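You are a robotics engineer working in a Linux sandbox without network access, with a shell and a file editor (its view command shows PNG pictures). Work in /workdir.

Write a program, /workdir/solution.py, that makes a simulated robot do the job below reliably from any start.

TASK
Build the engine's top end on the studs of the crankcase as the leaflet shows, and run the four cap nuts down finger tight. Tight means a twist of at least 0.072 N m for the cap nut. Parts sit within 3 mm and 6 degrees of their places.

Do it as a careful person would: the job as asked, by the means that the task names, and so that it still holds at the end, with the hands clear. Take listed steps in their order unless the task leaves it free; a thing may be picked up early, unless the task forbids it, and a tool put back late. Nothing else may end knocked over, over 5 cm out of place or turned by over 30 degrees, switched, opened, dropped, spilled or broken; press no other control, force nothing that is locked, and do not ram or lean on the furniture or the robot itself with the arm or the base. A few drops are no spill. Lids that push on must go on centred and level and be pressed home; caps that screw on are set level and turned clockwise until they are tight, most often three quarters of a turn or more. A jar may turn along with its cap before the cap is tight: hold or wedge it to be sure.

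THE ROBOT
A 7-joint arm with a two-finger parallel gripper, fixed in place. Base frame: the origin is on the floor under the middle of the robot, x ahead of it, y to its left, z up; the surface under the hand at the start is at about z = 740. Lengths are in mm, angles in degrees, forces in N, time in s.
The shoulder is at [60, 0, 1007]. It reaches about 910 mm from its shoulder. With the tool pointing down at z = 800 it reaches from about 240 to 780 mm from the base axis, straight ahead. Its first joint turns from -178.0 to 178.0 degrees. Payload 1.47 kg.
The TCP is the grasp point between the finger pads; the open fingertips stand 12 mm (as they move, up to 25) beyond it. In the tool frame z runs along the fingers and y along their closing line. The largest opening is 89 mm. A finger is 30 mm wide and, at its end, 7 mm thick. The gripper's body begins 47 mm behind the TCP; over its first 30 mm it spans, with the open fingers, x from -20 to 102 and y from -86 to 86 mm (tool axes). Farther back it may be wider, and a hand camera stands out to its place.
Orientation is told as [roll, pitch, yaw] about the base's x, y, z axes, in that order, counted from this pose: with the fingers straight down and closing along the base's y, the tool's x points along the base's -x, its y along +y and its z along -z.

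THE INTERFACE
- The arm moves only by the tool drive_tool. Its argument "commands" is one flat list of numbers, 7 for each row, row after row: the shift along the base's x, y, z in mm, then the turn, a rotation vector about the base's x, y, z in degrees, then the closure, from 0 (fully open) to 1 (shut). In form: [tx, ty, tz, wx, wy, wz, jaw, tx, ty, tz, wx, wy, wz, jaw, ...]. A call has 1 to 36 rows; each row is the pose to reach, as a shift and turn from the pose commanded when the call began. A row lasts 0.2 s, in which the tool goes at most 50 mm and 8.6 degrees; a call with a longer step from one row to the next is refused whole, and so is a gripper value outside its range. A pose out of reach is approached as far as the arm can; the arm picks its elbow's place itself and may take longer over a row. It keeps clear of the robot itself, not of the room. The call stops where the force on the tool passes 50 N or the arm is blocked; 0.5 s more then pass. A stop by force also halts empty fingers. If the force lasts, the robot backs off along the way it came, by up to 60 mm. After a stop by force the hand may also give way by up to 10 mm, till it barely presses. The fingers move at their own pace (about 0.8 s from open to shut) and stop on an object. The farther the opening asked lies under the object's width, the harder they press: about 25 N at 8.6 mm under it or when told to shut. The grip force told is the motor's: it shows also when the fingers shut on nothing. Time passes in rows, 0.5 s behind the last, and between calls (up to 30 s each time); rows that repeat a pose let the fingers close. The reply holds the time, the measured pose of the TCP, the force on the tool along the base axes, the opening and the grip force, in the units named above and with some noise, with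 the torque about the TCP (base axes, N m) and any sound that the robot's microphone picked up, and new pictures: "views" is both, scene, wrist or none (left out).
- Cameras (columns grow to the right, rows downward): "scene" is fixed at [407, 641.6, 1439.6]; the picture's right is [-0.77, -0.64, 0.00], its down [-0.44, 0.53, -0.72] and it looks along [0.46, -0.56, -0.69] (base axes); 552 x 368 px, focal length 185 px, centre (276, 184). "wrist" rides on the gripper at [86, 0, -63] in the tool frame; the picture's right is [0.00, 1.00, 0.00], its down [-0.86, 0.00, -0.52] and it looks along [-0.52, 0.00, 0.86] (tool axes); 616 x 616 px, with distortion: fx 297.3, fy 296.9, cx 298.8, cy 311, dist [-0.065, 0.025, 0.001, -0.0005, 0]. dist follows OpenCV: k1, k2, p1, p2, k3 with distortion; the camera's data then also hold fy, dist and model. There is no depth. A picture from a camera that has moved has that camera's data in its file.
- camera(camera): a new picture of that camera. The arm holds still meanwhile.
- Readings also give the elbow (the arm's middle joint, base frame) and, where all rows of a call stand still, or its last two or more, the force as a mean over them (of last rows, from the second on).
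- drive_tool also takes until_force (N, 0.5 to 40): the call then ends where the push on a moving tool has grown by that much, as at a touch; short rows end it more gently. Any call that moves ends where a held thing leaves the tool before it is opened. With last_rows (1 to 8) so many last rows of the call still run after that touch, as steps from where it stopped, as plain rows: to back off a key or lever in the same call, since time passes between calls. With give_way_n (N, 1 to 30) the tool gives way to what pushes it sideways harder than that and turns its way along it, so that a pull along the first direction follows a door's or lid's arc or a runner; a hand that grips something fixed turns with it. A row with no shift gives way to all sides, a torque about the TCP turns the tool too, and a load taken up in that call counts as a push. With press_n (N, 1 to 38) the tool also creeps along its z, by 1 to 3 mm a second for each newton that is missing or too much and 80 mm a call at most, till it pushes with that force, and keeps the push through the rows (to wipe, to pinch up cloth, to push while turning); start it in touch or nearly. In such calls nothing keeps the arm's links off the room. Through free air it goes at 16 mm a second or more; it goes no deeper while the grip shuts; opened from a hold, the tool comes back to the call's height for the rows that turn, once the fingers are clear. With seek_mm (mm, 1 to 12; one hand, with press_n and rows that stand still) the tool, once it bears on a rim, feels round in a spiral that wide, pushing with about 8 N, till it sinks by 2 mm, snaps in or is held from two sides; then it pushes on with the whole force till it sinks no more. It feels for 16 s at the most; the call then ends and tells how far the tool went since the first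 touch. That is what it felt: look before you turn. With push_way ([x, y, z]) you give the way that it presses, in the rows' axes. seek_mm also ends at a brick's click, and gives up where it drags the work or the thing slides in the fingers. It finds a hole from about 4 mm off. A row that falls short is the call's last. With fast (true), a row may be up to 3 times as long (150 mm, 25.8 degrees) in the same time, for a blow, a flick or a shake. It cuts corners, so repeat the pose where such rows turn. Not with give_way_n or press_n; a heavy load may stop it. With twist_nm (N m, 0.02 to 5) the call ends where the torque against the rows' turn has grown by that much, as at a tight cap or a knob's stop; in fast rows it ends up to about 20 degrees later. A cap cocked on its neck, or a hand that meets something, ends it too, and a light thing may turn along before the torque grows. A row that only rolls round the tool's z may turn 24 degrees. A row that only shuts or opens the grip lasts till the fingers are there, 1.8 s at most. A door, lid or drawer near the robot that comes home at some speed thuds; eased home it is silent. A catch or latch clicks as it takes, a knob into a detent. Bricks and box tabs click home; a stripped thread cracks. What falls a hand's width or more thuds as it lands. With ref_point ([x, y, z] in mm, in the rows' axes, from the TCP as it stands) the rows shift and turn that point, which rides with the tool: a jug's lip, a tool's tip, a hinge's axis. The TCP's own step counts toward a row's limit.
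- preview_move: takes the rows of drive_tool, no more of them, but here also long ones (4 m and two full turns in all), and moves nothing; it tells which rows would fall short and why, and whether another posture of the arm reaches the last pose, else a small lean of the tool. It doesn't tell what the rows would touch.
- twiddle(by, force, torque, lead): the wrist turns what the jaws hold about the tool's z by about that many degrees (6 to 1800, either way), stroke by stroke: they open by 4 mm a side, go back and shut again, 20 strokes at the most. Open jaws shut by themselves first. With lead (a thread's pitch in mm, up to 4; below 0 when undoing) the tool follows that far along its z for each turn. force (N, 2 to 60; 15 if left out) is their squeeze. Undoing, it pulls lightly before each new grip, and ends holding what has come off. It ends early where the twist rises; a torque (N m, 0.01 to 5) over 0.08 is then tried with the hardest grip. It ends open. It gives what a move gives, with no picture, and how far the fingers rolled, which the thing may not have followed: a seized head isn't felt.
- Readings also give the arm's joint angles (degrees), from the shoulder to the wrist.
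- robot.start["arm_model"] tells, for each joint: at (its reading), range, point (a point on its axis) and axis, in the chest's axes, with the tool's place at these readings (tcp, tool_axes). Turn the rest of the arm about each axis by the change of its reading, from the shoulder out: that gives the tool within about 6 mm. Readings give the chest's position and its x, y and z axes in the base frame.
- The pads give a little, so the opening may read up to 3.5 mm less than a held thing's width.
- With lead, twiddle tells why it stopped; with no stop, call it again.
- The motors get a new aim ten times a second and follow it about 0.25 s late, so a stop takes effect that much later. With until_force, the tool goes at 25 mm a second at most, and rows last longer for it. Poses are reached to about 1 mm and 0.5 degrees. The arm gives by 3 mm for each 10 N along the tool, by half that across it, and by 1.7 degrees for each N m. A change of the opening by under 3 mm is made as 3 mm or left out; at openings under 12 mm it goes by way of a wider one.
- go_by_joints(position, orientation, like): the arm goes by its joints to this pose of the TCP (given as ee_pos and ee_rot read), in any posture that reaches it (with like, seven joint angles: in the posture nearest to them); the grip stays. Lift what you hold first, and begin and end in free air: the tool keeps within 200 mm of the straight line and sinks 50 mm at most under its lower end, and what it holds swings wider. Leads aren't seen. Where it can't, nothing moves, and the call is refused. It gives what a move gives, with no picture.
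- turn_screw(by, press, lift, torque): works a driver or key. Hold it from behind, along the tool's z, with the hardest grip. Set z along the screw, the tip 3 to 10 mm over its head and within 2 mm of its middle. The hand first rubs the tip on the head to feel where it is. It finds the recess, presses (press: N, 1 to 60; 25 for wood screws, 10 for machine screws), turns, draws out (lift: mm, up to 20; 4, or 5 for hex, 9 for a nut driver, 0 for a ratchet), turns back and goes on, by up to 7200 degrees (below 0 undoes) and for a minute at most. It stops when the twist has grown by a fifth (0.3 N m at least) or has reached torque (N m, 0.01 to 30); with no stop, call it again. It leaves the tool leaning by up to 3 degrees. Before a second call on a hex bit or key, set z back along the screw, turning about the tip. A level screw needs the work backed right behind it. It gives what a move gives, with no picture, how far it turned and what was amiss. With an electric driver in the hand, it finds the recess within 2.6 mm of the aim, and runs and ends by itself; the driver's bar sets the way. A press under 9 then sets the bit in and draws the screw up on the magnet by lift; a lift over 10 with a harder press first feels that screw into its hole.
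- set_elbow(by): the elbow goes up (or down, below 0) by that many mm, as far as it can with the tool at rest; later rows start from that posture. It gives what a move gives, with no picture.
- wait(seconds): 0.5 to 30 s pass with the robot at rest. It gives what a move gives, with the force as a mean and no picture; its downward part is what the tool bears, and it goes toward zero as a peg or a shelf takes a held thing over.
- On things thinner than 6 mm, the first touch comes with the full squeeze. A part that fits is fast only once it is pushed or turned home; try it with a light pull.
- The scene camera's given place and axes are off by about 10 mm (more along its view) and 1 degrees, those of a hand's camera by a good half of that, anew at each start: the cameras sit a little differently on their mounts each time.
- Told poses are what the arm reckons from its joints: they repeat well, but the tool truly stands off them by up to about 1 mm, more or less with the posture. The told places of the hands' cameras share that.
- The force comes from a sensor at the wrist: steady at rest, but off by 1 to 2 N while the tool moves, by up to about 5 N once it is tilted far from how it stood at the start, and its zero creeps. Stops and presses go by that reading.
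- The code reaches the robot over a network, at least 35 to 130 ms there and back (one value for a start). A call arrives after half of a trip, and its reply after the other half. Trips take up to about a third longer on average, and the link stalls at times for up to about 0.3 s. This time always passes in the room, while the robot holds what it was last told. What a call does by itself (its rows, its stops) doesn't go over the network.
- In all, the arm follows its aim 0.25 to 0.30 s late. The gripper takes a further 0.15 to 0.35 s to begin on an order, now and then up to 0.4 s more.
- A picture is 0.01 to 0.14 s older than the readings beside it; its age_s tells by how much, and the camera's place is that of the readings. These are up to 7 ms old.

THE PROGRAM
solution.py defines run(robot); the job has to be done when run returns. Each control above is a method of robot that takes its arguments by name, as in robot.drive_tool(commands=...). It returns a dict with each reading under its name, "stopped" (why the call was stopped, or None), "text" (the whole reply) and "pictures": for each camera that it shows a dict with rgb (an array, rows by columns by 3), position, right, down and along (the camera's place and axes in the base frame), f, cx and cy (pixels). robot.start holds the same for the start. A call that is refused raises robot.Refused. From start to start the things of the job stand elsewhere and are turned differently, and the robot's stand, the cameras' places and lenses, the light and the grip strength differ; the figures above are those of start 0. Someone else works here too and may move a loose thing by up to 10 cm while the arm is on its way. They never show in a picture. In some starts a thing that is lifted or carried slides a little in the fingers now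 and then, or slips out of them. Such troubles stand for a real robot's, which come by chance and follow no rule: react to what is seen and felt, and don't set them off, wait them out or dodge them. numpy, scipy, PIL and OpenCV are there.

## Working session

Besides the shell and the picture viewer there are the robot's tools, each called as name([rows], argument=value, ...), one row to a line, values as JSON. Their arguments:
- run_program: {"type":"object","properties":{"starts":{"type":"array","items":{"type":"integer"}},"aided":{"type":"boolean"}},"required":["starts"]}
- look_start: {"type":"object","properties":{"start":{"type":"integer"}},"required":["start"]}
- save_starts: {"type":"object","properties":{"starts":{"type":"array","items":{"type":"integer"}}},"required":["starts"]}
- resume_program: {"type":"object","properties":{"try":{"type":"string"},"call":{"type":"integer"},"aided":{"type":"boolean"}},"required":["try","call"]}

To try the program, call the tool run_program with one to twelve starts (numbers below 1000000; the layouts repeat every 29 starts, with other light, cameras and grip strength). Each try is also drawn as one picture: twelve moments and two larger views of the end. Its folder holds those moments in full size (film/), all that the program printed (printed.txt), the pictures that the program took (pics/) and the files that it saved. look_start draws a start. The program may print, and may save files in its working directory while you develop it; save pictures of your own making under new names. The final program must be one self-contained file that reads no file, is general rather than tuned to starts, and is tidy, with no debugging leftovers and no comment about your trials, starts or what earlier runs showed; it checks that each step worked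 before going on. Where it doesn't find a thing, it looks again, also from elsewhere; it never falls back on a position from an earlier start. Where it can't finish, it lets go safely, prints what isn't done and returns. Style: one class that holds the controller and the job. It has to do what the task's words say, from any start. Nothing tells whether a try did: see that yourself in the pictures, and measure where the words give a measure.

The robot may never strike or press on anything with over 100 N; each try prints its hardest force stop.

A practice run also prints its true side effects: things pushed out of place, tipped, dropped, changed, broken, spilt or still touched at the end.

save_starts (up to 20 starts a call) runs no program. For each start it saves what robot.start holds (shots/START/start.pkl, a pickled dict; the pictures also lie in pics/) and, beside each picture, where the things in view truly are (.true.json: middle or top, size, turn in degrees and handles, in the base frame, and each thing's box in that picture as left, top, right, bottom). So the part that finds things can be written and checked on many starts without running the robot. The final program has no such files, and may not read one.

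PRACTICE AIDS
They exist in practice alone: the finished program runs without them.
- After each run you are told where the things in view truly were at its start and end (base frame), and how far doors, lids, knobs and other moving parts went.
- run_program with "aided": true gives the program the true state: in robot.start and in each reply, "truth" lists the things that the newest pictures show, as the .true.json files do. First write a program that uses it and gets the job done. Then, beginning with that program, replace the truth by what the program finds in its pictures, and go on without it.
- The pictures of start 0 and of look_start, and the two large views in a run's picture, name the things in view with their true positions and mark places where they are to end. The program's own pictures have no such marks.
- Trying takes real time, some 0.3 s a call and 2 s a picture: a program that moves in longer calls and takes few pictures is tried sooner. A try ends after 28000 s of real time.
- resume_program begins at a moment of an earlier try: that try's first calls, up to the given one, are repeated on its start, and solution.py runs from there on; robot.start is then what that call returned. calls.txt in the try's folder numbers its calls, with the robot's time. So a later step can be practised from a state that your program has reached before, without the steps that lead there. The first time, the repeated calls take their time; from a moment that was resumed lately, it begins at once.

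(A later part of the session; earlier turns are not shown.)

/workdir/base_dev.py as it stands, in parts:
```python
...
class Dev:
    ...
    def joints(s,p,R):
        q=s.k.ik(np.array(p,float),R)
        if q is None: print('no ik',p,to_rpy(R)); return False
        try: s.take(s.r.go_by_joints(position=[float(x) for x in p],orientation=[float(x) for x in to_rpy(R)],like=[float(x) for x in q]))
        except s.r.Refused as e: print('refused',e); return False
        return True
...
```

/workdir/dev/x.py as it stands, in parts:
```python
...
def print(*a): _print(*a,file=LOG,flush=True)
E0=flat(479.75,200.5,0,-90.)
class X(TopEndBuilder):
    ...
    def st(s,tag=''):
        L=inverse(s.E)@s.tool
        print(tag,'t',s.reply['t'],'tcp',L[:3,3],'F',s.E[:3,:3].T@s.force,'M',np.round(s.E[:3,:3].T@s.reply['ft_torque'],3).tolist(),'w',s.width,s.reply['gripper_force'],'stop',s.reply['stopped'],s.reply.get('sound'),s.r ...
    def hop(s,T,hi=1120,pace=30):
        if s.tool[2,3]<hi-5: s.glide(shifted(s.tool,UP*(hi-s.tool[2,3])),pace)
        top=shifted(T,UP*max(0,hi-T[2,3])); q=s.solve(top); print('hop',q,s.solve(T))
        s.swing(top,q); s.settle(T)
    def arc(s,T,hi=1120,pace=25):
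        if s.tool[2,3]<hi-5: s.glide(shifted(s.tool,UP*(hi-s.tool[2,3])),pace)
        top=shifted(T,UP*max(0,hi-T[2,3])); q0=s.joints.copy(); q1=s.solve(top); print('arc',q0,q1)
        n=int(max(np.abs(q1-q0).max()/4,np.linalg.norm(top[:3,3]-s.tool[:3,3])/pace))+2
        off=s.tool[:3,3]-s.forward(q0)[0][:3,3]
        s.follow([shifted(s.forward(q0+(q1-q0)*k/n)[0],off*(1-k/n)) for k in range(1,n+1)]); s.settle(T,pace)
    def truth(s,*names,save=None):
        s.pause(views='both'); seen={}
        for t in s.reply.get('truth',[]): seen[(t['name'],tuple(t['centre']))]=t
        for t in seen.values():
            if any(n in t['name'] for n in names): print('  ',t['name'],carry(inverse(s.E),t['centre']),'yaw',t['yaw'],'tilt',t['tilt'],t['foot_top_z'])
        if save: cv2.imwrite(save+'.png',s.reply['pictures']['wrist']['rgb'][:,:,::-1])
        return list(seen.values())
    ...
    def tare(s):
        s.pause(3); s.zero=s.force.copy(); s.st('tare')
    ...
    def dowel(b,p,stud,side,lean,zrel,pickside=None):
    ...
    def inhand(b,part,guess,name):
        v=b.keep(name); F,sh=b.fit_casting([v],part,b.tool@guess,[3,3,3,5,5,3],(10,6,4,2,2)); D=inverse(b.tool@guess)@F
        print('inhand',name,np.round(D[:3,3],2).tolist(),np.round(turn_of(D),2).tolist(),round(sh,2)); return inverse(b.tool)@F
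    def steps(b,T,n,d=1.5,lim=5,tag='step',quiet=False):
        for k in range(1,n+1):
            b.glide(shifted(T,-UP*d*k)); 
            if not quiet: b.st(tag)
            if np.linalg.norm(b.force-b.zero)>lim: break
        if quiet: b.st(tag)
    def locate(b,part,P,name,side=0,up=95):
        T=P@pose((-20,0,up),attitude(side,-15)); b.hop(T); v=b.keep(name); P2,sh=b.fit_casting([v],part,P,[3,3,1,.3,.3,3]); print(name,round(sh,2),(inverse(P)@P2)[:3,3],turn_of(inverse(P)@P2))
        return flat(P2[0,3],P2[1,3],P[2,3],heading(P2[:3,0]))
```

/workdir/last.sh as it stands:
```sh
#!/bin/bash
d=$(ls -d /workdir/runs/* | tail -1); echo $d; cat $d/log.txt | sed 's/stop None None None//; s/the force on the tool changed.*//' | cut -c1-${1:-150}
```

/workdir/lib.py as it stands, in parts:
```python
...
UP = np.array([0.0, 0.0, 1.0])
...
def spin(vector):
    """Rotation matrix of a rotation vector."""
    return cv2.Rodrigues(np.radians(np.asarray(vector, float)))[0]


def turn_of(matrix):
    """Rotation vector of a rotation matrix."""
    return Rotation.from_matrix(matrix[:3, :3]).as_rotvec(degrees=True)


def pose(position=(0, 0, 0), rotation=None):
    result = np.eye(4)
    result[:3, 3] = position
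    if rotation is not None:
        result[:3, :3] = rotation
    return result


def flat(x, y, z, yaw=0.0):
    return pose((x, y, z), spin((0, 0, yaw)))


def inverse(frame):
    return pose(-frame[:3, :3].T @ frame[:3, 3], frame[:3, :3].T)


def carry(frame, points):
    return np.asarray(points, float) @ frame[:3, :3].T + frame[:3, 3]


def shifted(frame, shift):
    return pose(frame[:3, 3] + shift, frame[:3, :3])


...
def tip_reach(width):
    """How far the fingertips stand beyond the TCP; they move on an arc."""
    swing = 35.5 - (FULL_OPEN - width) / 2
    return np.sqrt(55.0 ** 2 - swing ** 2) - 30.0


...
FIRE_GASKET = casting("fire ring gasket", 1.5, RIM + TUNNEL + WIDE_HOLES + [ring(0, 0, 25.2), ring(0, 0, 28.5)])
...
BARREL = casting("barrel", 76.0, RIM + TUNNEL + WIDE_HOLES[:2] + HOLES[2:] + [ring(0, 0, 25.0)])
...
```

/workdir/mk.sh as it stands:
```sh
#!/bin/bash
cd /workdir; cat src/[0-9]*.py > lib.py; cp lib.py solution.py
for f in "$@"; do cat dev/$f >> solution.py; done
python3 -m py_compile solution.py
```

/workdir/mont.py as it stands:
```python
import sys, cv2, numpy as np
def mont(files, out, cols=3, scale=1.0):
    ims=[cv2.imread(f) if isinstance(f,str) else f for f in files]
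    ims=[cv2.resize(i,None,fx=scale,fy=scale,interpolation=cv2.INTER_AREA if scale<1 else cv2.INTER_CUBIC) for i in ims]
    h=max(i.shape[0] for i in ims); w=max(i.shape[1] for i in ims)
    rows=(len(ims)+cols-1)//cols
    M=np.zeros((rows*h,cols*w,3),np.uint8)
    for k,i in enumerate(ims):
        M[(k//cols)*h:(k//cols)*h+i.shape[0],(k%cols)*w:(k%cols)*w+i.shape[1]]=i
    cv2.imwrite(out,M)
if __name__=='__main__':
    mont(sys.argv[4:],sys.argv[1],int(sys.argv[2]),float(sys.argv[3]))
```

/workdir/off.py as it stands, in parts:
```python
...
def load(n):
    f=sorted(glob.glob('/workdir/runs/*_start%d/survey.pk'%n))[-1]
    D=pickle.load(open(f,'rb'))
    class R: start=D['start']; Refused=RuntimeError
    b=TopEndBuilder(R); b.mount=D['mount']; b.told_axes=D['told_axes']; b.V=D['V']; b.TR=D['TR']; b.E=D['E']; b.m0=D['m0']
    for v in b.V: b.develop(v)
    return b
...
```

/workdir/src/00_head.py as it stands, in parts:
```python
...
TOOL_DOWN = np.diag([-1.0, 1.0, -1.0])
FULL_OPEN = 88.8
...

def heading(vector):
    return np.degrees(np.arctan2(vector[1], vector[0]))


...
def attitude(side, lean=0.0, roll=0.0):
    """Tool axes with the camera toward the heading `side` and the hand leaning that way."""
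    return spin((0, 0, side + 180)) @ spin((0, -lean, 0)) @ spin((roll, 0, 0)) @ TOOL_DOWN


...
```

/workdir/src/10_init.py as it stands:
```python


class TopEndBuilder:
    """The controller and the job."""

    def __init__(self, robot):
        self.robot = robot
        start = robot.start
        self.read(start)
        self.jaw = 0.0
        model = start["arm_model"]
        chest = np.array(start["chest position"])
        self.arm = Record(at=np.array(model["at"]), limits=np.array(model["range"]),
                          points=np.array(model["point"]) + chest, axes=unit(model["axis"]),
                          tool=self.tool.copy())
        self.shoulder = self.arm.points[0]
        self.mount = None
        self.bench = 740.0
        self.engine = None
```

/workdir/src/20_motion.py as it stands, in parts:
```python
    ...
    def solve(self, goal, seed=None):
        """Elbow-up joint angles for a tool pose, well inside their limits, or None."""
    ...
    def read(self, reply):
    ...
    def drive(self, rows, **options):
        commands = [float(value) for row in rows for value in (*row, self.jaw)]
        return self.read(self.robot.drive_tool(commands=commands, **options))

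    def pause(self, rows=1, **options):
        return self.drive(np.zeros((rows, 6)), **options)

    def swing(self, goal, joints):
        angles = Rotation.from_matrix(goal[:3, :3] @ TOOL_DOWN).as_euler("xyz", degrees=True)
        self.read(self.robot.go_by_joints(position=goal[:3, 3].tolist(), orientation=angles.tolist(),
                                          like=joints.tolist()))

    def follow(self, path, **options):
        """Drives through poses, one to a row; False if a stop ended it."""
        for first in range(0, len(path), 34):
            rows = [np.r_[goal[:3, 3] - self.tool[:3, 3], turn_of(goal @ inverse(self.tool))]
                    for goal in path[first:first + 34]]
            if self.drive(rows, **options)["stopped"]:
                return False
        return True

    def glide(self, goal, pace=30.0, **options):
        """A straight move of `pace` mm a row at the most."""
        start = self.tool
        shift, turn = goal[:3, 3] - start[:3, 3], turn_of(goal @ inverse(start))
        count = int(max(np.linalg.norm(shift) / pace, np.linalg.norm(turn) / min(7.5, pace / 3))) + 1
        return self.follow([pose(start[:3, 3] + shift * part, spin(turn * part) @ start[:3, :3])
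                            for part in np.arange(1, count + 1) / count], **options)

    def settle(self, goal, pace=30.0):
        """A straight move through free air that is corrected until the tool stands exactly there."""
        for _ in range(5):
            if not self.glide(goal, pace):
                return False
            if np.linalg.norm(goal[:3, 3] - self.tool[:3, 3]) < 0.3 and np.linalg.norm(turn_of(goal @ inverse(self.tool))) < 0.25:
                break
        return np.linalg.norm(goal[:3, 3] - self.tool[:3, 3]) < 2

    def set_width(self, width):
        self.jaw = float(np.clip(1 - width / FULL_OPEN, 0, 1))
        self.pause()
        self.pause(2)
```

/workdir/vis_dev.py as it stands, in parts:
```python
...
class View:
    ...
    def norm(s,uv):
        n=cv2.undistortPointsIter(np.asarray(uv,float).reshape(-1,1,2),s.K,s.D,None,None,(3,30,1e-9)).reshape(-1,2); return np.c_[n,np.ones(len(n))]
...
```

resume_program(try="014_start0", call=91, aided=true)

```text
start 0: the program ran to its end; ended at 218 s after 83 calls; force stops 0; side effects: none; picture: runs/016_start0/film.png
truly, at the start (base frame, mm): new cylinder barrel middle [326.0, -33.0, 778.0], turned -77.0 degrees; new cylinder head middle [500.0, -31.0, 766.0], turned -102.0 degrees; finned cam cover middle [627.0, -59.0, 752.0], turned -102.0 degrees; base gasket middle [302.0, 451.0, 753.0], turned -91.0 degrees; fire ring gasket middle [414.0, 450.0, 753.0], turned -91.0 degrees; cover gasket middle [526.0, 448.0, 753.0], turned -91.0 degrees; hollow dowel middle [635.0, 160.0, 748.0], turned -62.0 degrees; hollow dowel middle [591.0, 335.0, 748.0], turned -40.0 degrees; hollow dowel middle [613.0, 268.0, 748.0], turned 28.0 degrees; hollow dowel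 middle [267.0, 281.0, 748.0], turned 21.0 degrees; new camshaft middle [493.0, 78.0, 755.0], turned -14.0 degrees; cap nut middle [609.0, 471.0, 748.0], turned 132.0 degrees; cap nut middle [591.0, 211.0, 748.0], turned 117.0 degrees; cap nut middle [586.0, 77.0, 748.0], turned 155.0 degrees; spark plug box middle [365.0, -225.0, 750.0], turned -6.0 degrees; piston ring box middle [480.0, -225.0, 748.0], turned -86.0 degrees
truly, at the end (base frame, mm): new cylinder barrel middle [346.0, -29.0, 778.0], turned -77.0 degrees; new cylinder head middle [500.0, -31.0, 766.0], turned -102.0 degrees; finned cam cover middle [627.0, -59.0, 752.0], turned -102.0 degrees; base gasket middle [480.0, 213.0, 841.0], turned -90.0 degrees; fire ring gasket middle [414.0, 450.0, 753.0], turned -91.0 degrees; cover gasket middle [526.0, 448.0, 753.0], turned -91.0 degrees; hollow dowel middle [635.0, 160.0, 748.0], turned -62.0 degrees; hollow dowel middle [453.0, 228.0, 840.0], turned -77.0 degrees; hollow dowel middle [507.0, 172.0, 840.0], turned 169.0 degrees; hollow dowel middle [267.0, 281.0, 748.0], turned 21.0 degrees; new camshaft middle [493.0, 78.0, 755.0], turned -14.0 degrees; cap nut middle [609.0, 471.0, 748.0], turned 132.0 degrees; cap nut middle [591.0, 211.0, 748.0], turned 117.0 degrees; cap nut middle [586.0, 77.0, 748.0], turned 155.0 degrees; dowel block middle [330.0, 207.0, 749.0], turned -90.0 degrees; gasket rest middle [414.0, 449.0, 746.0], turned -91.0 degrees
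truly, parts that move: brown mailer left inner wall turns from 90 (shut) to 0 (open) degrees: 0 at the start, 0 to 0 on the way, 0 at the end; brown mailer left front ear turns from 90 (shut) to 0 (open) degrees: -0 at the start, -0 to -0 on the way, -0 at the end; brown mailer left outer wall turns from 90 (shut) to 0 (open) degrees: -0 at the start, -0 to -0 on the way, -0 at the end
```

```bash
cd /workdir && ./last.sh
```

```text
/workdir/runs/016_start0
tare t 140.1 tcp [ 24.2   0.1 871.9] F [ 0.1 -0.1 -0.1] M [0.01, 0.02, -0.02] w 74.0 19.0 
step t 145.4 tcp [ 24.    0.1 862.7] F [-0.1  0.7  1. ] M [0.03, -0.0, 0.01] w 74.0 19.2 
   base gasket [-13.5   0.2 844. ] yaw -90.0 tilt 0 [843.0, 845.0]
   base gasket [-12.5   0.2 841. ] yaw -90.0 tilt 0 [840.0, 841.0]
hop [  9.6 -42.8   0.  129.1 -15.   92.7  85.8] [  6.7 -41.9   0.  162.8 -17.5  58.6  92.8]
barrel 0.93 [ 0.2 -0.2  0.9] [ 0.  -0.  -0.1]
tare t 171.4 tcp [ 236.4 -153.6  834.3] F [-0.2 -0.3  0.3] M [0.05, -0.03, -0.01] w 79.2 0.1 
fin t 172.2 tcp [ 236.5 -153.2  832.9] F [-0.4 -0.2  0.6] M [0.02, -0.05, 0.01] w 79.2 0.0 
fin t 173.0 tcp [ 236.7 -152.9  831.9] F [-0.6 -0.4  1.6] M [0.05, -0.02, 0.02] w 79.2 0.0 
fin t 173.7 tcp [ 236.5 -152.6  831.7] F [-0.8 -0.7  4.7] M [-0.14, -0.02, -0.05] w 80.0 1.1 
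tip z 815.9983588916109
shut t 184.2 tcp [ 237.3 -149.9  840.2] F [ 0.5 -0.8 12. ] M [-0.04, 0.13, 0.02] w 0.0 19.7 
inhand b1 [0.06, 0.67, 0.29] [0.58, -0.57, -2.59] 0.38
tare t 188.4 tcp [ 236.5 -153.2  863.8] F [ 0.1 -0.1  0.1] M [-0.01, 0.0, -0.01] w 0.0 20.3 
inhand b2 [1.21, 0.44, 1.1] [-0.3, 0.52, 2.47] 0.29
   new cylinder barrel [ 229.5 -133.8  778. ] yaw -77.0 tilt 0 [740.0, 816.0]
arc [ 10.1 -40.5 -11.  127.1  -7.   93.   78.2] [ 25.8  -1.2   0.   94.8   0.4  86.3 115.4]
inhand b3 [-1.72, 0.1, -2.86] [-1.86, 2.84, 2.13] 0.33
   new cylinder barrel [ 229.5 -133.8  778. ] yaw -77.0 tilt 0 [740.0, 816.0]
tare t 207.5 tcp [  -3.8    1.9 1098.3] F [ 0.  -0.3  0.4] M [0.06, 0.02, -0.02] w 0.0 20.2 
step t 208.2 tcp [  -4.8    0.8 1096.9] F [-0.2 -0.4  0.2] M [0.05, -0.02, -0.02] w 0.0 20.0 
step t 209.0 tcp [  -3.7    1.9 1094.5] F [-0.3 -0.3  0.4] M [0.04, -0.03, -0.01] w 0.0 20.2 
step t 209.7 tcp [  -4.1    1.6 1093.7] F [-0.1 -0.4  0.3] M [0.05, -0.01, -0.01] w 0.0 19.8 
step t 210.5 tcp [  -5.2    0.8 1092.7] F [-0.2 -0.3  0.5] M [0.04, -0.02, -0.01] w 0.0 19.4 
step t 211.2 tcp [  -3.9    1.9 1089.4] F [-0.1 -0.1  0.3] M [0.01, -0.01, -0.02] w 0.0 19.4 
step t 212.0 tcp [  -3.7    1.6 1089.5] F [-0.4 -0.3  0.3] M [0.04, -0.05, -0.01] w 0.0 20.1 
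step t 212.8 tcp [  -4.9    1.1 1087. ] F [-0.1 -0.5  0.3] M [0.07, -0.01, 0.0] w 0.0 19.6 
step t 213.5 tcp [  -3.8    1.9 1086.5] F [-0.3 -0.4  0.4] M [0.06, -0.04, 0.0] w 0.0 20.2 
step t 214.3 tcp [  -4.5    1.1 1084.5] F [-0.  -0.4  0.4] M [0.05, -0.0, -0.01] w 0.0 20.2 
step t 215.0 tcp [  -4.7    1.1 1083.1] F [-0.  -0.3  0.2] M [0.04, -0.0, 0.0] w 0.0 19.1 
step t 215.8 tcp [  -4.1    1.8 1081.8] F [ 0.3 -0.2  0.1] M [0.03, 0.05, -0.01] w 0.0 19.5 
step t 216.6 tcp [  -5.     1.1 1079.7] F [-0.1 -0.2  0.4] M [0.03, -0.01, -0.02] w 0.0 20.5 
   new cylinder barrel [ 229.5 -133.8  778. ] yaw -77.0 tilt 0 [740.0, 816.0]
inhand b4 [0.79, -1.97, 0.56] [-2.45, -3.16, 1.45] 0.41
```

```bash
cd /workdir && grep -n -E " (16[3-9]|17[0-2])\.. s" runs/016_start0/calls.txt | tr '\n' ';'; cat > dev/e1.py <<'EOF'
def run(robot):
    b=X(robot); b.jaw=1-79/88.8
    P=flat(326,-33,816,-77)@pose((8.1,-.2,0)); b.E=P@pose((0,0,-816))
    b.glide(shifted(b.tool,UP*25)); b.set_width(0); tip=tip_reach(0)
    for X_,Y_,side in ((0,32,0),(0,46,0),(0,50,0),(0,55,0),(0,-46,0),(-57,36,0),(47,0,90),(-66,0,-90)):
        T=b.T(X_,Y_,816+tip+5,side); b.glide(shifted(T,UP*5)); b.settle(T); b.tare()
        b.glide(shifted(T,-UP*25),1,until_force=2.5); print('   ',X_,Y_,'tip z %.1f'%(b.tool[2,3]-tip),bool(b.reply['stopped'])); b.glide(shifted(T,UP*5))
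    b.E=E0; T=b.T(0,0,1100); b.hop(T)
    def rep(tag): print(tag,np.round((inverse(b.E)@b.tool)[:3,3],2).tolist(),b.reply['ee_rot'])
    for k in range(4): b.pause(); rep('still')
    for d in (.3,.3,.3,.3,-.3,-.3,-.3,-.3,-.3,-.3,1,-1,1,-1,0,0):
        b.drive([np.r_[d,0,0,0,0,0]]); rep('Y%+.1f'%d)
    for d in (-2,-2,-2,-2,-10,0,0,10,0,-10,0):
        b.drive([np.r_[0,0,d,0,0,0]]); rep('z%+.1f'%d)
EOF
./mk.sh x.py e1.py
```

```text
115:115 163.5 s drive_tool;116:116 164.2 s drive_tool;117:117 165.0 s drive_tool;118:118 165.8 s drive_tool;119:119 166.5 s drive_tool;120:120 167.3 s drive_tool;121:121 168.0 s drive_tool;122:122 168.8 s drive_tool;123:123 169.5 s drive_tool;124:124 170.3 s drive_tool;125:125 171.4 s drive_tool;126:126 172.2 s drive_tool;
```

resume_program(try="016_start0", call=125, aided=true)

```text
start 0: the program ran to its end; ended at 285 s after 113 calls; force stops 0; side effects: none; picture: runs/017_start0/film.png
truly, at the start (base frame, mm): new cylinder barrel middle [326.0, -33.0, 778.0], turned -77.0 degrees; new cylinder head middle [500.0, -31.0, 766.0], turned -102.0 degrees; finned cam cover middle [627.0, -59.0, 752.0], turned -102.0 degrees; base gasket middle [302.0, 451.0, 753.0], turned -91.0 degrees; fire ring gasket middle [414.0, 450.0, 753.0], turned -91.0 degrees; cover gasket middle [526.0, 448.0, 753.0], turned -91.0 degrees; hollow dowel middle [635.0, 160.0, 748.0], turned -62.0 degrees; hollow dowel middle [591.0, 335.0, 748.0], turned -40.0 degrees; hollow dowel middle [613.0, 268.0, 748.0], turned 28.0 degrees; hollow dowel middle [267.0, 281.0, 748.0], turned 21.0 degrees; new camshaft middle [493.0, 78.0, 755.0], turned -14.0 degrees; cap nut middle [609.0, 471.0, 748.0], turned 132.0 degrees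; cap nut middle [591.0, 211.0, 748.0], turned 117.0 degrees; cap nut middle [586.0, 77.0, 748.0], turned 155.0 degrees; spark plug box middle [365.0, -225.0, 750.0], turned -6.0 degrees; piston ring box middle [480.0, -225.0, 748.0], turned -86.0 degrees
truly, at the end (base frame, mm): new cylinder barrel middle [326.0, -34.0, 778.0], turned -77.0 degrees; new cylinder head middle [500.0, -31.0, 766.0], turned -102.0 degrees; finned cam cover middle [627.0, -59.0, 752.0], turned -102.0 degrees; base gasket middle [480.0, 213.0, 841.0], turned -90.0 degrees; fire ring gasket middle [414.0, 450.0, 753.0], turned -91.0 degrees; cover gasket middle [526.0, 448.0, 753.0], turned -91.0 degrees; hollow dowel middle [635.0, 160.0, 748.0], turned -62.0 degrees; hollow dowel middle [453.0, 228.0, 840.0], turned -77.0 degrees; hollow dowel middle [507.0, 172.0, 840.0], turned 169.0 degrees; hollow dowel middle [267.0, 281.0, 748.0], turned 21.0 degrees; new camshaft middle [493.0, 78.0, 755.0], turned -14.0 degrees; cap nut middle [609.0, 471.0, 748.0], turned 132.0 degrees; cap nut middle [591.0, 211.0, 748.0], turned 117.0 degrees; cap nut middle [586.0, 77.0, 748.0], turned 155.0 degrees; dowel block middle [330.0, 207.0, 749.0], turned -90.0 degrees; gasket rest middle [414.0, 449.0, 746.0], turned -91.0 degrees
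truly, parts that move: brown mailer left inner wall turns from 90 (shut) to 0 (open) degrees: 0 at the start, 0 to 0 on the way, 0 at the end; brown mailer left outer wall turns from 90 (shut) to 0 (open) degrees: -0 at the start, -0 to -0 on the way, -0 at the end; brown mailer left front ear turns from 90 (shut) to 0 (open) degrees: -0 at the start, -0 to -0 on the way, -0 at the end
```

```bash
cd /workdir && ./last.sh | grep -v tare
```

```text
/workdir/runs/017_start0
    0 32 tip z 816.1 True
    0 46 tip z 816.4 True
    0 50 tip z 816.1 True
    0 55 tip z 808.4 True
    0 -46 tip z 816.3 True
    -57 36 tip z 816.2 True
    47 0 tip z 816.1 True
    -66 0 tip z 816.2 True
hop [ 25.5  -1.6  -0.   93.6   0.   88.  115.6] [ 25.5  -2.2  -0.   97.6   0.   84.6 115.6]
still [0.4, -0.15, 1100.4] [0.1, -0.1, 90.3]
still [0.4, -0.15, 1100.5] [0.1, -0.1, 90.3]
still [0.4, -0.15, 1100.5] [0.1, -0.1, 90.3]
still [0.4, -0.15, 1100.5] [0.1, -0.1, 90.3]
Y+0.3 [-0.1, 0.75, 1100.6] [0.1, -0.1, 90.3]
Y+0.3 [-0.2, 0.65, 1100.7] [0.1, -0.1, 90.3]
Y+0.3 [-0.2, 0.65, 1100.7] [0.1, -0.1, 90.3]
Y+0.3 [-0.2, 0.65, 1100.7] [0.1, -0.1, 90.3]
Y-0.3 [-0.2, 0.65, 1100.7] [0.1, -0.1, 90.3]
Y-0.3 [-0.2, 0.65, 1100.7] [0.1, -0.1, 90.3]
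Y-0.3 [-0.2, 0.65, 1100.7] [0.1, -0.1, 90.3]
Y-0.3 [-0.2, 0.65, 1100.7] [0.1, -0.1, 90.3]
Y-0.3 [-0.4, -0.75, 1100.8] [0.0, -0.1, 90.3]
Y-0.3 [-0.3, -0.65, 1100.6] [0.1, -0.1, 90.3]
Y+1.0 [-0.3, 0.75, 1100.4] [0.1, 0.0, 90.3]
Y-1.0 [-0.3, -0.85, 1100.9] [0.0, -0.1, 90.3]
Y+1.0 [-0.1, 0.75, 1100.3] [0.1, 0.0, 90.3]
Y-1.0 [-0.4, -0.65, 1100.5] [0.0, -0.1, 90.3]
Y+0.0 [-0.4, -0.65, 1100.3] [0.1, -0.1, 90.3]
Y+0.0 [-0.3, -0.65, 1100.4] [0.1, -0.1, 90.3]
z-2.0 [-0.2, -0.55, 1098.1] [0.1, -0.1, 90.3]
z-2.0 [-0.4, -0.35, 1096.0] [0.1, -0.1, 90.3]
z-2.0 [-0.2, -0.65, 1094.0] [0.1, -0.1, 90.3]
z-2.0 [-0.2, -0.55, 1092.3] [0.1, -0.1, 90.3]
z-10.0 [-0.3, -0.55, 1082.3] [0.1, -0.1, 90.3]
z+0.0 [-0.3, -0.55, 1081.9] [0.1, -0.1, 90.3]
z+0.0 [-0.2, -0.55, 1082.0] [0.1, -0.1, 90.3]
z+10.0 [-0.1, -0.55, 1092.0] [0.1, -0.1, 90.3]
z+0.0 [-0.4, -0.75, 1092.3] [0.1, -0.1, 90.3]
z-10.0 [-0.3, -0.45, 1082.8] [0.1, -0.1, 90.3]
z+0.0 [-0.3, -0.45, 1082.8] [0.1, -0.1, 90.3]
```

```bash
cd /workdir
cat > dev/e1.py <<'EOF'
def run(robot):
    b=X(robot); rng=np.random.default_rng(0)
    for base in (b.T(0,0,1100),b.T(-20,130,1060,0,30)):
        b.swing(base,b.solve(base)); cmd=base.copy()
        def rep(tag): print(tag,np.round(b.tool[:3,3]-cmd[:3,3],2).tolist(),np.round(turn_of(b.tool@inverse(cmd)),2).tolist())
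        def go(T,pace=30):
            nonlocal cmd
            s=T[:3,3]-cmd[:3,3]; w=turn_of(T@inverse(cmd)); n=int(max(np.linalg.norm(s)/pace,np.linalg.norm(w)/7))+1
            b.drive([np.r_[s,w]*k/n for k in range(1,n+1)]); cmd=T.copy()
        rep('swing')
        for k in range(7):
            T=pose(base[:3,3]+rng.uniform(-30,30,3),spin(rng.uniform(-5,5,3))@base[:3,:3]); go(T); rep('move')
            go(shifted(T,-UP*8),4); rep('        down')
        for k in range(6):
            e=cmd[:3,3]-b.tool[:3,3]; T=shifted(cmd,UP*4+np.r_[rng.uniform(-.6,.6,2),0]); go(T); go(shifted(T,-UP*4)); rep('updown')
EOF
./mk.sh x.py e1.py
```

```text
(no output)
```

run_program(starts=[0], aided=true)

```text
start 0: the program ran to its end; ended at 53 s after 54 calls; force stops 0; side effects: none; picture: runs/018_start0/film.png
truly, at the start (base frame, mm): new cylinder barrel middle [326.0, -33.0, 778.0], turned -77.0 degrees; new cylinder head middle [500.0, -31.0, 766.0], turned -102.0 degrees; finned cam cover middle [627.0, -59.0, 752.0], turned -102.0 degrees; base gasket middle [302.0, 451.0, 753.0], turned -91.0 degrees; fire ring gasket middle [414.0, 450.0, 753.0], turned -91.0 degrees; cover gasket middle [526.0, 448.0, 753.0], turned -91.0 degrees; hollow dowel middle [635.0, 160.0, 748.0], turned -62.0 degrees; hollow dowel middle [591.0, 335.0, 748.0], turned -40.0 degrees; hollow dowel middle [613.0, 268.0, 748.0], turned 28.0 degrees; hollow dowel middle [267.0, 281.0, 748.0], turned 21.0 degrees; new camshaft middle [493.0, 78.0, 755.0], turned -14.0 degrees; cap nut middle [609.0, 471.0, 748.0], turned 132.0 degrees; cap nut middle [591.0, 211.0, 748.0], turned 117.0 degrees; cap nut middle [586.0, 77.0, 748.0], turned 155.0 degrees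; spark plug box middle [365.0, -225.0, 750.0], turned -6.0 degrees; piston ring box middle [480.0, -225.0, 748.0], turned -86.0 degrees
truly, at the end (base frame, mm): new cylinder barrel middle [326.0, -33.0, 778.0], turned -77.0 degrees; new cylinder head middle [500.0, -31.0, 766.0], turned -102.0 degrees; finned cam cover middle [627.0, -59.0, 752.0], turned -102.0 degrees; base gasket middle [302.0, 451.0, 753.0], turned -91.0 degrees; fire ring gasket middle [414.0, 450.0, 753.0], turned -91.0 degrees; cover gasket middle [526.0, 448.0, 753.0], turned -91.0 degrees; hollow dowel middle [591.0, 335.0, 748.0], turned -40.0 degrees; hollow dowel middle [613.0, 268.0, 748.0], turned 28.0 degrees; cap nut middle [609.0, 471.0, 748.0], turned 132.0 degrees; top end leaflet middle [807.0, -34.0, 873.0], turned -90.0 degrees; gasket rest middle [414.0, 449.0, 746.0], turned -91.0 degrees; dowel block middle [330.0, 207.0, 749.0], turned -90.0 degrees
```

```bash
cd /workdir && ./last.sh | grep -v tare
```

```text
/workdir/runs/018_start0
swing [-0.25, 0.5, 0.2] [-0.1, 0.1, -0.0]
move [-0.17, 0.41, 0.44] [0.12, -0.1, 0.04]
        down [0.03, 0.01, -0.06] [0.02, -0.11, -0.06]
move [0.55, -0.27, -0.12] [-0.11, -0.04, -0.2]
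        down [-0.25, 0.43, -0.22] [-0.01, -0.05, -0.0]
move [0.51, -0.32, 0.32] [0.23, -0.05, -0.22]
        down [0.21, -0.32, 0.02] [0.23, -0.05, -0.22]
move [-0.33, 0.34, 0.0] [0.04, -0.16, 0.08]
        down [-0.13, 0.34, -0.2] [0.04, -0.16, 0.18]
move [-0.17, -0.42, 0.27] [-0.13, -0.2, 0.05]
        down [-0.67, -0.02, -0.03] [-0.13, -0.2, 0.05]
move [-0.16, -0.44, 0.39] [-0.1, 0.21, 0.11]
        down [-0.36, -0.04, -0.51] [-0.1, 0.21, 0.21]
move [-0.7, -0.57, -0.64] [0.13, 0.0, -0.13]
        down [-0.4, -0.07, 0.06] [0.03, 0.01, -0.13]
updown [-0.61, -0.07, 0.56] [0.03, 0.01, -0.13]
updown [-0.08, -0.04, -0.14] [0.03, 0.01, -0.13]
updown [0.54, -0.29, 0.36] [0.03, 0.01, -0.13]
updown [-0.06, 0.21, -0.14] [0.03, 0.01, -0.13]
updown [-0.0, 0.42, 0.26] [0.03, 0.01, -0.13]
updown [0.15, -0.15, 0.06] [0.03, 0.01, -0.13]
swing [0.25, -0.1, -0.1] [-0.0, 0.17, 0.3]
move [0.08, -0.22, 0.38] [0.06, -0.2, 0.05]
        down [0.18, -0.12, -0.12] [-0.04, -0.19, 0.05]
move [0.18, -0.71, 0.45] [0.05, -0.04, -0.13]
        down [-0.32, -0.21, -0.35] [-0.05, -0.13, -0.09]
move [0.28, -0.03, -0.21] [0.03, -0.36, -0.1]
        down [0.18, 0.47, -0.11] [0.03, -0.36, -0.1]
move [-0.57, 0.52, -0.19] [-0.08, -0.19, 0.14]
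        down [0.13, -0.18, 0.41] [0.02, -0.19, 0.04]
move [-0.49, -0.1, 0.14] [-0.17, -0.22, 0.09]
        down [-0.19, -0.5, -0.16] [-0.17, -0.22, 0.09]
move [-0.53, 0.23, -0.27] [0.25, -0.02, -0.15]
        down [0.17, 0.03, 0.03] [0.25, -0.02, -0.15]
move [-0.3, 0.12, -0.18] [-0.31, 0.07, -0.16]
        down [-0.2, -0.38, 0.22] [-0.21, 0.08, -0.16]
updown [0.03, 0.06, -0.28] [-0.21, 0.08, -0.16]
updown [-0.04, 0.37, -0.48] [-0.21, 0.08, -0.16]
updown [0.08, 0.49, -0.18] [-0.21, -0.01, -0.12]
updown [-0.18, -0.32, 0.02] [-0.21, 0.08, -0.06]
updown [-0.5, 0.34, -0.08] [-0.21, 0.08, -0.16]
updown [-0.13, -0.18, 0.02] [-0.21, 0.08, -0.16]
```

```bash
cd /workdir && python3 - <<'EOF'
s=open('src/20_motion.py').read()
i=s.index('    def swing(')
s=s[:i]+'''    def swing(self, goal, joints):
        angles = Rotation.from_matrix(goal[:3, :3] @ TOOL_DOWN).as_euler("xyz", degrees=True)
        reply = self.read(self.robot.go_by_joints(position=goal[:3, 3].tolist(), orientation=angles.tolist(),
                                                  like=joints.tolist()))
        self.aim = self.tool if reply["stopped"] else goal

    def follow(self, path, **options):
        """Drives through poses, one to a row; False if a stop ended it."""
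        for first in range(0, len(path), 36):
            poses = path[first:first + 36]
            rows = [np.r_[goal[:3, 3] - self.aim[:3, 3], turn_of(goal @ inverse(self.aim))] for goal in poses]
            if self.drive(rows, **options)["stopped"]:
                self.aim = self.tool
                return False
            self.aim = poses[-1]
        return True

    def glide(self, goal, pace=30.0, **options):
        """A straight move of `pace` mm a row at the most."""
        length, angle = gap(self.aim, goal)
        count = int(max(length / pace, angle / min(7.5, pace / 3))) + 1
        return self.follow([blend(self.aim, goal, part / count) for part in range(1, count + 1)], **options)

    def settle(self, goal, pace=30.0):
        """A straight move through free air, corrected for what the arm gives under its load."""
        for _ in range(4):
            if not self.glide(goal, pace):
                return False
            length, angle = gap(self.tool, goal)
            if length < 0.6 and angle < 0.35:
                break
            self.aim = blend(self.aim, self.tool, 1.0 if length > 1.3 else 0.5)
        return length < 2

    def set_width(self, width):
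        self.jaw = float(np.clip(1 - width / FULL_OPEN, 0, 1))
        self.pause()
        self.pause(2)
'''
open('src/20_motion.py','w').write(s)
s=open('src/00_head.py').read()
s=s.replace('''def heading(vector):''','''def gap(a, b):
    """Distance and angle between two poses."""
    return np.linalg.norm(b[:3, 3] - a[:3, 3]), np.linalg.norm(turn_of(b @ inverse(a)))


def blend(a, b, part):
    return pose(a[:3, 3] + part * (b[:3, 3] - a[:3, 3]), spin(part * turn_of(b @ inverse(a))) @ a[:3, :3])


def heading(vector):''')
open('src/00_head.py','w').write(s)
s=open('src/10_init.py').read()
s=s.replace("        self.jaw = 0.0\n","        self.jaw = 0.0\n        self.aim = self.tool\n")
open('src/10_init.py','w').write(s)
s=open('dev/x.py').read()
s=s.replace("shifted(s.tool,UP*(hi-s.tool[2,3]))","shifted(s.aim,UP*(hi-s.aim[2,3]))").replace("shifted(b.tool,","shifted(b.aim,")
open('dev/x.py','w').write(s)
EOF
cat > dev/e1.py <<'EOF'
def run(robot):
    b=X(robot); b.jaw=1-79/88.8
    P=flat(326,-33,816,-77)@pose((8.1,-.2,0))
    b.glide(shifted(b.aim,UP*25)); b.set_width(36)
    G=P@pose((0,33,tip_reach(26)-15),attitude(0)); b.hop(shifted(G,UP*25),900); b.tare(); b.glide(G,3,until_force=5); b.st('in')
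    b.set_width(0); b.st('shut'); H=b.inhand(BARREL,inverse(b.tool)@P,'b1')
    b.glide(shifted(b.aim,UP*30),4); b.tare(); H=b.inhand(BARREL,H,'b2'); b.truth('barrel')
    T=b.E@pose((0,0,993.5+76+8))@inverse(H); b.arc(T,1110,20); H=b.inhand(BARREL,H,'b3'); b.truth('barrel')
    T=b.E@pose((0,0,993.5+76+3))@inverse(H); b.settle(T); b.tare(); b.steps(T,14,1.5,8); b.truth('barrel'); H=b.inhand(BARREL,H,'b4')
EOF
./mk.sh x.py e1.py
```

```text
(no output)
```

resume_program(try="016_start0", call=125, aided=true)

```text
start 0: the program ran to its end; ended at 217 s after 41 calls; force stops 0; side effects: top barrel is still touched; picture: runs/019_start0/film.png
truly, at the start (base frame, mm): new cylinder barrel middle [326.0, -33.0, 778.0], turned -77.0 degrees; new cylinder head middle [500.0, -31.0, 766.0], turned -102.0 degrees; finned cam cover middle [627.0, -59.0, 752.0], turned -102.0 degrees; base gasket middle [302.0, 451.0, 753.0], turned -91.0 degrees; fire ring gasket middle [414.0, 450.0, 753.0], turned -91.0 degrees; cover gasket middle [526.0, 448.0, 753.0], turned -91.0 degrees; hollow dowel middle [635.0, 160.0, 748.0], turned -62.0 degrees; hollow dowel middle [591.0, 335.0, 748.0], turned -40.0 degrees; hollow dowel middle [613.0, 268.0, 748.0], turned 28.0 degrees; hollow dowel middle [267.0, 281.0, 748.0], turned 21.0 degrees; new camshaft middle [493.0, 78.0, 755.0], turned -14.0 degrees; cap nut middle [609.0, 471.0, 748.0], turned 132.0 degrees; cap nut middle [591.0, 211.0, 748.0], turned 117.0 degrees; cap nut middle [586.0, 77.0, 748.0], turned 155.0 degrees; spark plug box middle [365.0, -225.0, 750.0], turned -6.0 degrees; piston ring box middle [480.0, -225.0, 748.0], turned -86.0 degrees
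truly, at the end (base frame, mm): new cylinder barrel middle [480.0, 208.0, 1013.0], turned -90.0 degrees; new cylinder head middle [500.0, -31.0, 766.0], turned -102.0 degrees; finned cam cover middle [627.0, -59.0, 752.0], turned -102.0 degrees; base gasket middle [480.0, 213.0, 841.0], turned -90.0 degrees; fire ring gasket middle [414.0, 450.0, 753.0], turned -91.0 degrees; cover gasket middle [526.0, 448.0, 753.0], turned -91.0 degrees; hollow dowel middle [635.0, 160.0, 748.0], turned -62.0 degrees; hollow dowel middle [507.0, 172.0, 840.0], turned 169.0 degrees; new camshaft middle [493.0, 78.0, 755.0], turned -14.0 degrees; cap nut middle [591.0, 211.0, 748.0], turned 117.0 degrees; cap nut middle [586.0, 77.0, 748.0], turned 155.0 degrees; dowel block middle [330.0, 207.0, 749.0], turned -90.0 degrees; gasket rest middle [414.0, 449.0, 746.0], turned -91.0 degrees; top end leaflet middle [807.0, -34.0, 873.0], turned -90.0 degrees
truly, parts that move: brown mailer left inner wall turns from 90 (shut) to 0 (open) degrees: 0 at the start, 0 to 0 on the way, 0 at the end; brown mailer left outer wall turns from 90 (shut) to 0 (open) degrees: -0 at the start, -0 to -0 on the way, -0 at the end; brown mailer left back ear turns from 90 (shut) to 0 (open) degrees: 0 at the start, 0 to 0 on the way, 0 at the end; brown mailer left lid wing turns from 90 (shut) to 0 (open) degrees: 0 at the start, 0 to 0 on the way, 0 at the end
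```

```bash
cd /workdir && ./last.sh; d=$(ls -d runs/* | tail -1); python3 mont.py v/a.png 2 1.0 $d/b2.png $d/b4.png; tail -1 $d/calls.txt
```

```text
/workdir/runs/019_start0
hop [ -6.3 -28.9   0.  155.5   0.   53.4  70.7] [ -6.3 -22.3   0.  159.9   0.   42.5  70.7]
tare t 178.7 tcp [ 234.  -120.9  850.7] F [-0.3 -0.5  0.3] M [0.07, -0.03, -0.01] w 36.0 0.1 
in t 181.1 tcp [ 234.  -119.9  825.6] F [-0.1 -0.4  0.1] M [0.05, -0.01, 0.0] w 36.4 0.0 
shut t 183.3 tcp [ 234.1 -119.6  825.7] F [0.4 0.4 0.4] M [-0.01, 0.07, 0.02] w 25.6 24.6 
inhand b1 [0.1, 0.17, 0.72] [-0.23, -0.17, -0.14] 0.97
tare t 187.4 tcp [ 234.1 -119.9  855.4] F [-0.1 -0.6 -7.3] M [0.34, 0.01, -0.01] w 25.6 24.3 
inhand b2 [-0.02, 0.0, -0.09] [0.07, 0.06, 0.01] 0.97
   new cylinder barrel [ 233.5 -153.8  808. ] yaw -77.0 tilt 0 [769.0, 846.0]
arc [ -7.8 -33.4   1.  123.7   0.5  89.8  70.1] [ 23.8   4.    0.   88.8   0.2  87.  113.8]
inhand b3 [0.01, -0.04, -0.03] [0.13, 0.02, -0.13] 0.99
   new cylinder barrel [  -7.5    0.2 1039. ] yaw -90.0 tilt 0 [1000.0, 1077.0]
tare t 202.8 tcp [  -0.2   32.9 1081.8] F [-0.2 -0.2 -6.9] M [0.25, -0.06, -0.02] w 25.6 24.4 
step t 203.6 tcp [  -0.2   33.2 1080.6] F [-0.3 -0.2 -6.9] M [0.27, -0.08, -0.01] w 25.6 25.4 
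step t 204.3 tcp [  -0.3   33.5 1079.1] F [ 0.2 -0.7 -6.7] M [0.34, -0.01, -0.01] w 25.6 25.1 
step t 205.1 tcp [   0.3   33.1 1077.5] F [-0.  -0.2 -7.1] M [0.26, -0.03, -0.02] w 25.6 24.6 
step t 205.8 tcp [   0.3   33.5 1075.9] F [ 0.1 -0.5 -7.1] M [0.32, -0.01, -0.01] w 25.6 25.0 
step t 206.6 tcp [   0.1   34.  1074.8] F [-0.1 -0.1 -6.8] M [0.25, -0.06, -0.01] w 25.6 25.0 
step t 207.3 tcp [  -0.4   33.  1073.1] F [-0.5  0.1 -6.7] M [0.22, -0.1, -0.01] w 25.6 25.0 
step t 208.1 tcp [  -0.1   33.5 1071.7] F [-0.  -0.3 -6.6] M [0.29, -0.03, -0.02] w 25.6 25.1 
step t 208.9 tcp [  -0.3   33.9 1070. ] F [-0.4 -0.1 -6.6] M [0.25, -0.09, -0.01] w 25.6 24.8 
step t 210.4 tcp [  -0.3   33.  1068.1] F [-0.3 -0.4 -6.8] M [0.3, -0.08, -0.01] w 25.6 24.9 
step t 211.9 tcp [   0.6   32.9 1066.7] F [-0.5 -0.6 -6.9] M [0.33, -0.11, -0.01] w 25.6 25.0 
step t 212.7 tcp [   0.4   33.1 1065.2] F [-0.4 -0.2 -7. ] M [0.27, -0.09, -0.01] w 25.6 25.1 
step t 213.4 tcp [   0.3   33.2 1063.8] F [ 0.  0. -7.] M [0.23, -0.03, -0.01] w 25.6 25.3 
step t 214.2 tcp [   0.2   33.6 1062.8] F [-0.2 -0.2 -7.1] M [0.27, -0.06, -0.01] w 25.6 24.7 
step t 214.9 tcp [   0.5   33.5 1061. ] F [-0.1 -0.1 -7.3] M [0.25, -0.06, 0.0] w 25.6 24.9 
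   new cylinder barrel [  -7.5    0.2 1013. ] yaw -90.0 tilt 0 [975.0, 1051.0]
inhand b4 [-0.02, -0.0, -0.01] [0.01, 0.0, 0.0] 0.99
166 216.5 s drive_tool
```

View /workdir/v/a.png

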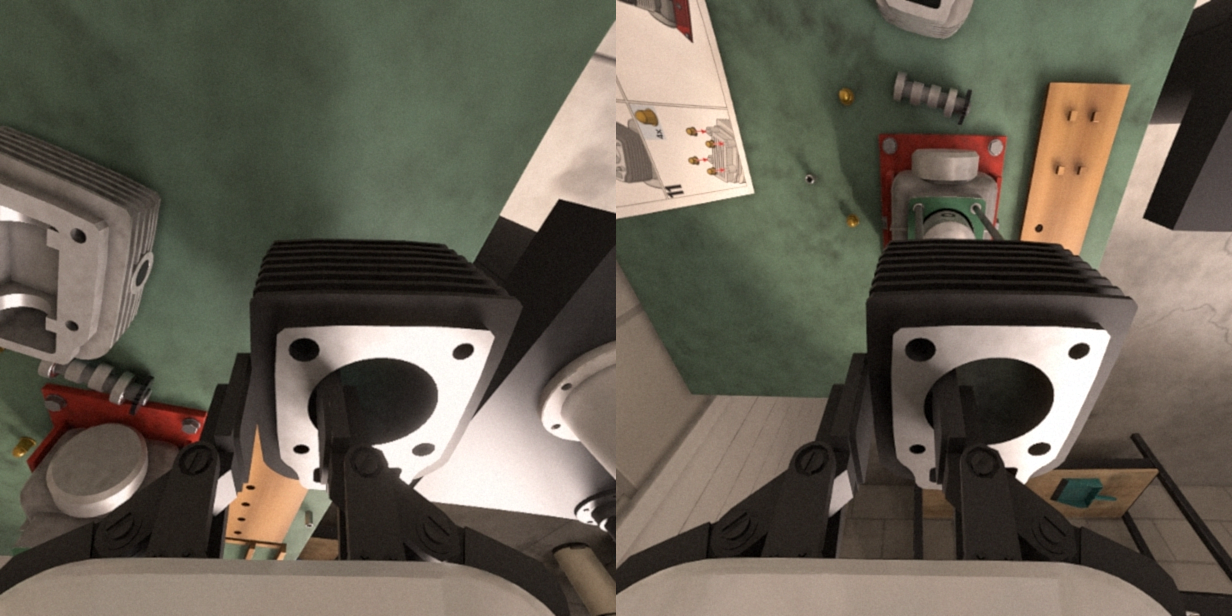

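```bash
cd /workdir && cat > dev/e1.py <<'EOF'
def run(robot):
    b=X(robot); b.jaw=1.
    b.tare(); T=b.T(0,33.2,1061)
    for z in (1045,1030,1010,990,975,965,958,952,949):
        b.glide(b.T(0,33.2,z),3,until_force=8); b.pause(2); b.st('down')
        if b.force[2]>0: break
    b.truth('barrel')
    b.set_width(34); b.st('open'); print(b.reply['text'][-200:]); b.truth('barrel','base',save='brel')
    b.glide(shifted(b.aim,UP*90))
    b.dowel((635,160),(-28,-27),180,30,925,-110)
    b.dowel((267,281),(28,27),0,30,925,180)
    P=flat(414,450,753.5,-91)@pose((12.4,0,0)); P=b.locate(FIRE_GASKET,P,'g2pre')
    R=P[:3,:3]@attitude(0,35); at=np.array([15,0,tip_reach(73)])
    G=pose(carry(P,(27,0,-4.5))-R@at,R); H=inverse(G)@P
    b.set_width(84); b.hop(shifted(G,UP*30),850)
    b.settle(G,10); b.set_width(71); b.st('shut'); H=inverse(b.tool)@P; H[1,3]=0
    b.glide(shifted(b.aim,UP*30),8); b.inhand(FIRE_GASKET,H,'g2b'); b.truth('fire')
    T=b.E@pose((0,0,993.5+8))@inverse(H); b.arc(T); b.inhand(FIRE_GASKET,H,'g2c'); b.truth('fire')
    T=b.E@pose((0,0,930))@inverse(H); b.glide(T,5,until_force=5); b.st('down'); b.tare(); b.steps(T,16,1.5,4); b.truth('fire')
    b.set_width(82); b.truth('fire','dowel','barrel',save='g2f'); b.glide(shifted(b.aim,UP*(1060-b.aim[2,3])),30)
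EOF
./mk.sh x.py e1.py
```

```text
(no output)
```

resume_program(try="019_start0", call=166, aided=true)

```text
start 0: the program crashed; ended at 325 s after 75 calls; force stops 3, the hardest at 71 N; side effects: none; picture: runs/020_start0/film.png
truly, at the start (base frame, mm): new cylinder barrel middle [326.0, -33.0, 778.0], turned -77.0 degrees; new cylinder head middle [500.0, -31.0, 766.0], turned -102.0 degrees; finned cam cover middle [627.0, -59.0, 752.0], turned -102.0 degrees; base gasket middle [302.0, 451.0, 753.0], turned -91.0 degrees; fire ring gasket middle [414.0, 450.0, 753.0], turned -91.0 degrees; cover gasket middle [526.0, 448.0, 753.0], turned -91.0 degrees; hollow dowel middle [635.0, 160.0, 748.0], turned -62.0 degrees; hollow dowel middle [591.0, 335.0, 748.0], turned -40.0 degrees; hollow dowel middle [613.0, 268.0, 748.0], turned 28.0 degrees; hollow dowel middle [267.0, 281.0, 748.0], turned 21.0 degrees; new camshaft middle [493.0, 78.0, 755.0], turned -14.0 degrees; cap nut middle [609.0, 471.0, 748.0], turned 132.0 degrees; cap nut middle [591.0, 211.0, 748.0], turned 117.0 degrees; cap nut middle [586.0, 77.0, 748.0], turned 155.0 degrees; spark plug box middle [365.0, -225.0, 750.0], turned -6.0 degrees; piston ring box middle [480.0, -225.0, 748.0], turned -86.0 degrees
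truly, at the end (base frame, mm): new cylinder barrel middle [480.0, 208.0, 867.0], turned -90.0 degrees; new cylinder head middle [500.0, -31.0, 766.0], turned -102.0 degrees; finned cam cover middle [627.0, -59.0, 752.0], turned -102.0 degrees; fire ring gasket middle [414.0, 450.0, 753.0], turned -91.0 degrees; cover gasket middle [526.0, 448.0, 753.0], turned -91.0 degrees; hollow dowel middle [635.0, 160.0, 748.0], turned -62.0 degrees; hollow dowel middle [507.0, 172.0, 905.0], turned -162.0 degrees; cap nut middle [609.0, 471.0, 748.0], turned 132.0 degrees; cap nut middle [591.0, 211.0, 748.0], turned 117.0 degrees; dowel block middle [330.0, 207.0, 749.0], turned -90.0 degrees
truly, parts that move: brown mailer left inner wall turns from 90 (shut) to 0 (open) degrees: 0 at the start, 0 to 0 on the way, 0 at the end; brown mailer left outer wall turns from 90 (shut) to 0 (open) degrees: -0 at the start, -0 to -0 on the way, -0 at the end; brown mailer left back ear turns from 90 (shut) to 0 (open) degrees: 0 at the start, 0 to 0 on the way, 0 at the end; brown mailer left lid wing turns from 90 (shut) to 0 (open) degrees: 0 at the start, 0 to 0 on the way, 0 at the end
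Traceback (most recent call last):
  File "solution.py", line 541, in run
    P=flat(414,450,753.5,-91)@pose((12.4,0,0)); P=b.locate(FIRE_GASKET,P,'g2pre')
                                                  ~~~~~~~~^^^^^^^^^^^^^^^^^^^^^^^
  File "solution.py", line 528, in locate
    T=P@pose((-20,0,up),attitude(side,-15)); b.hop(T); v=b.keep(name); P2,sh=b.fit_casting([v],part,P,[3,3,1,.3,.3,3]); print(name,round(sh,2),(inverse(P)@P2)[:3,3],turn_of(inverse(P)@P2))
                                             ~~~~~^^^
  File "solution.py", line 479, in hop
    s.swing(top,q); s.settle(T)
    ~~~~~~~^^^^^^^
  File "solution.py", line 240, in swing
    like=joints.tolist()))
         ^^^^^^^^^^^^^
AttributeError: 'NoneType' object has no attribute 'tolist'
```

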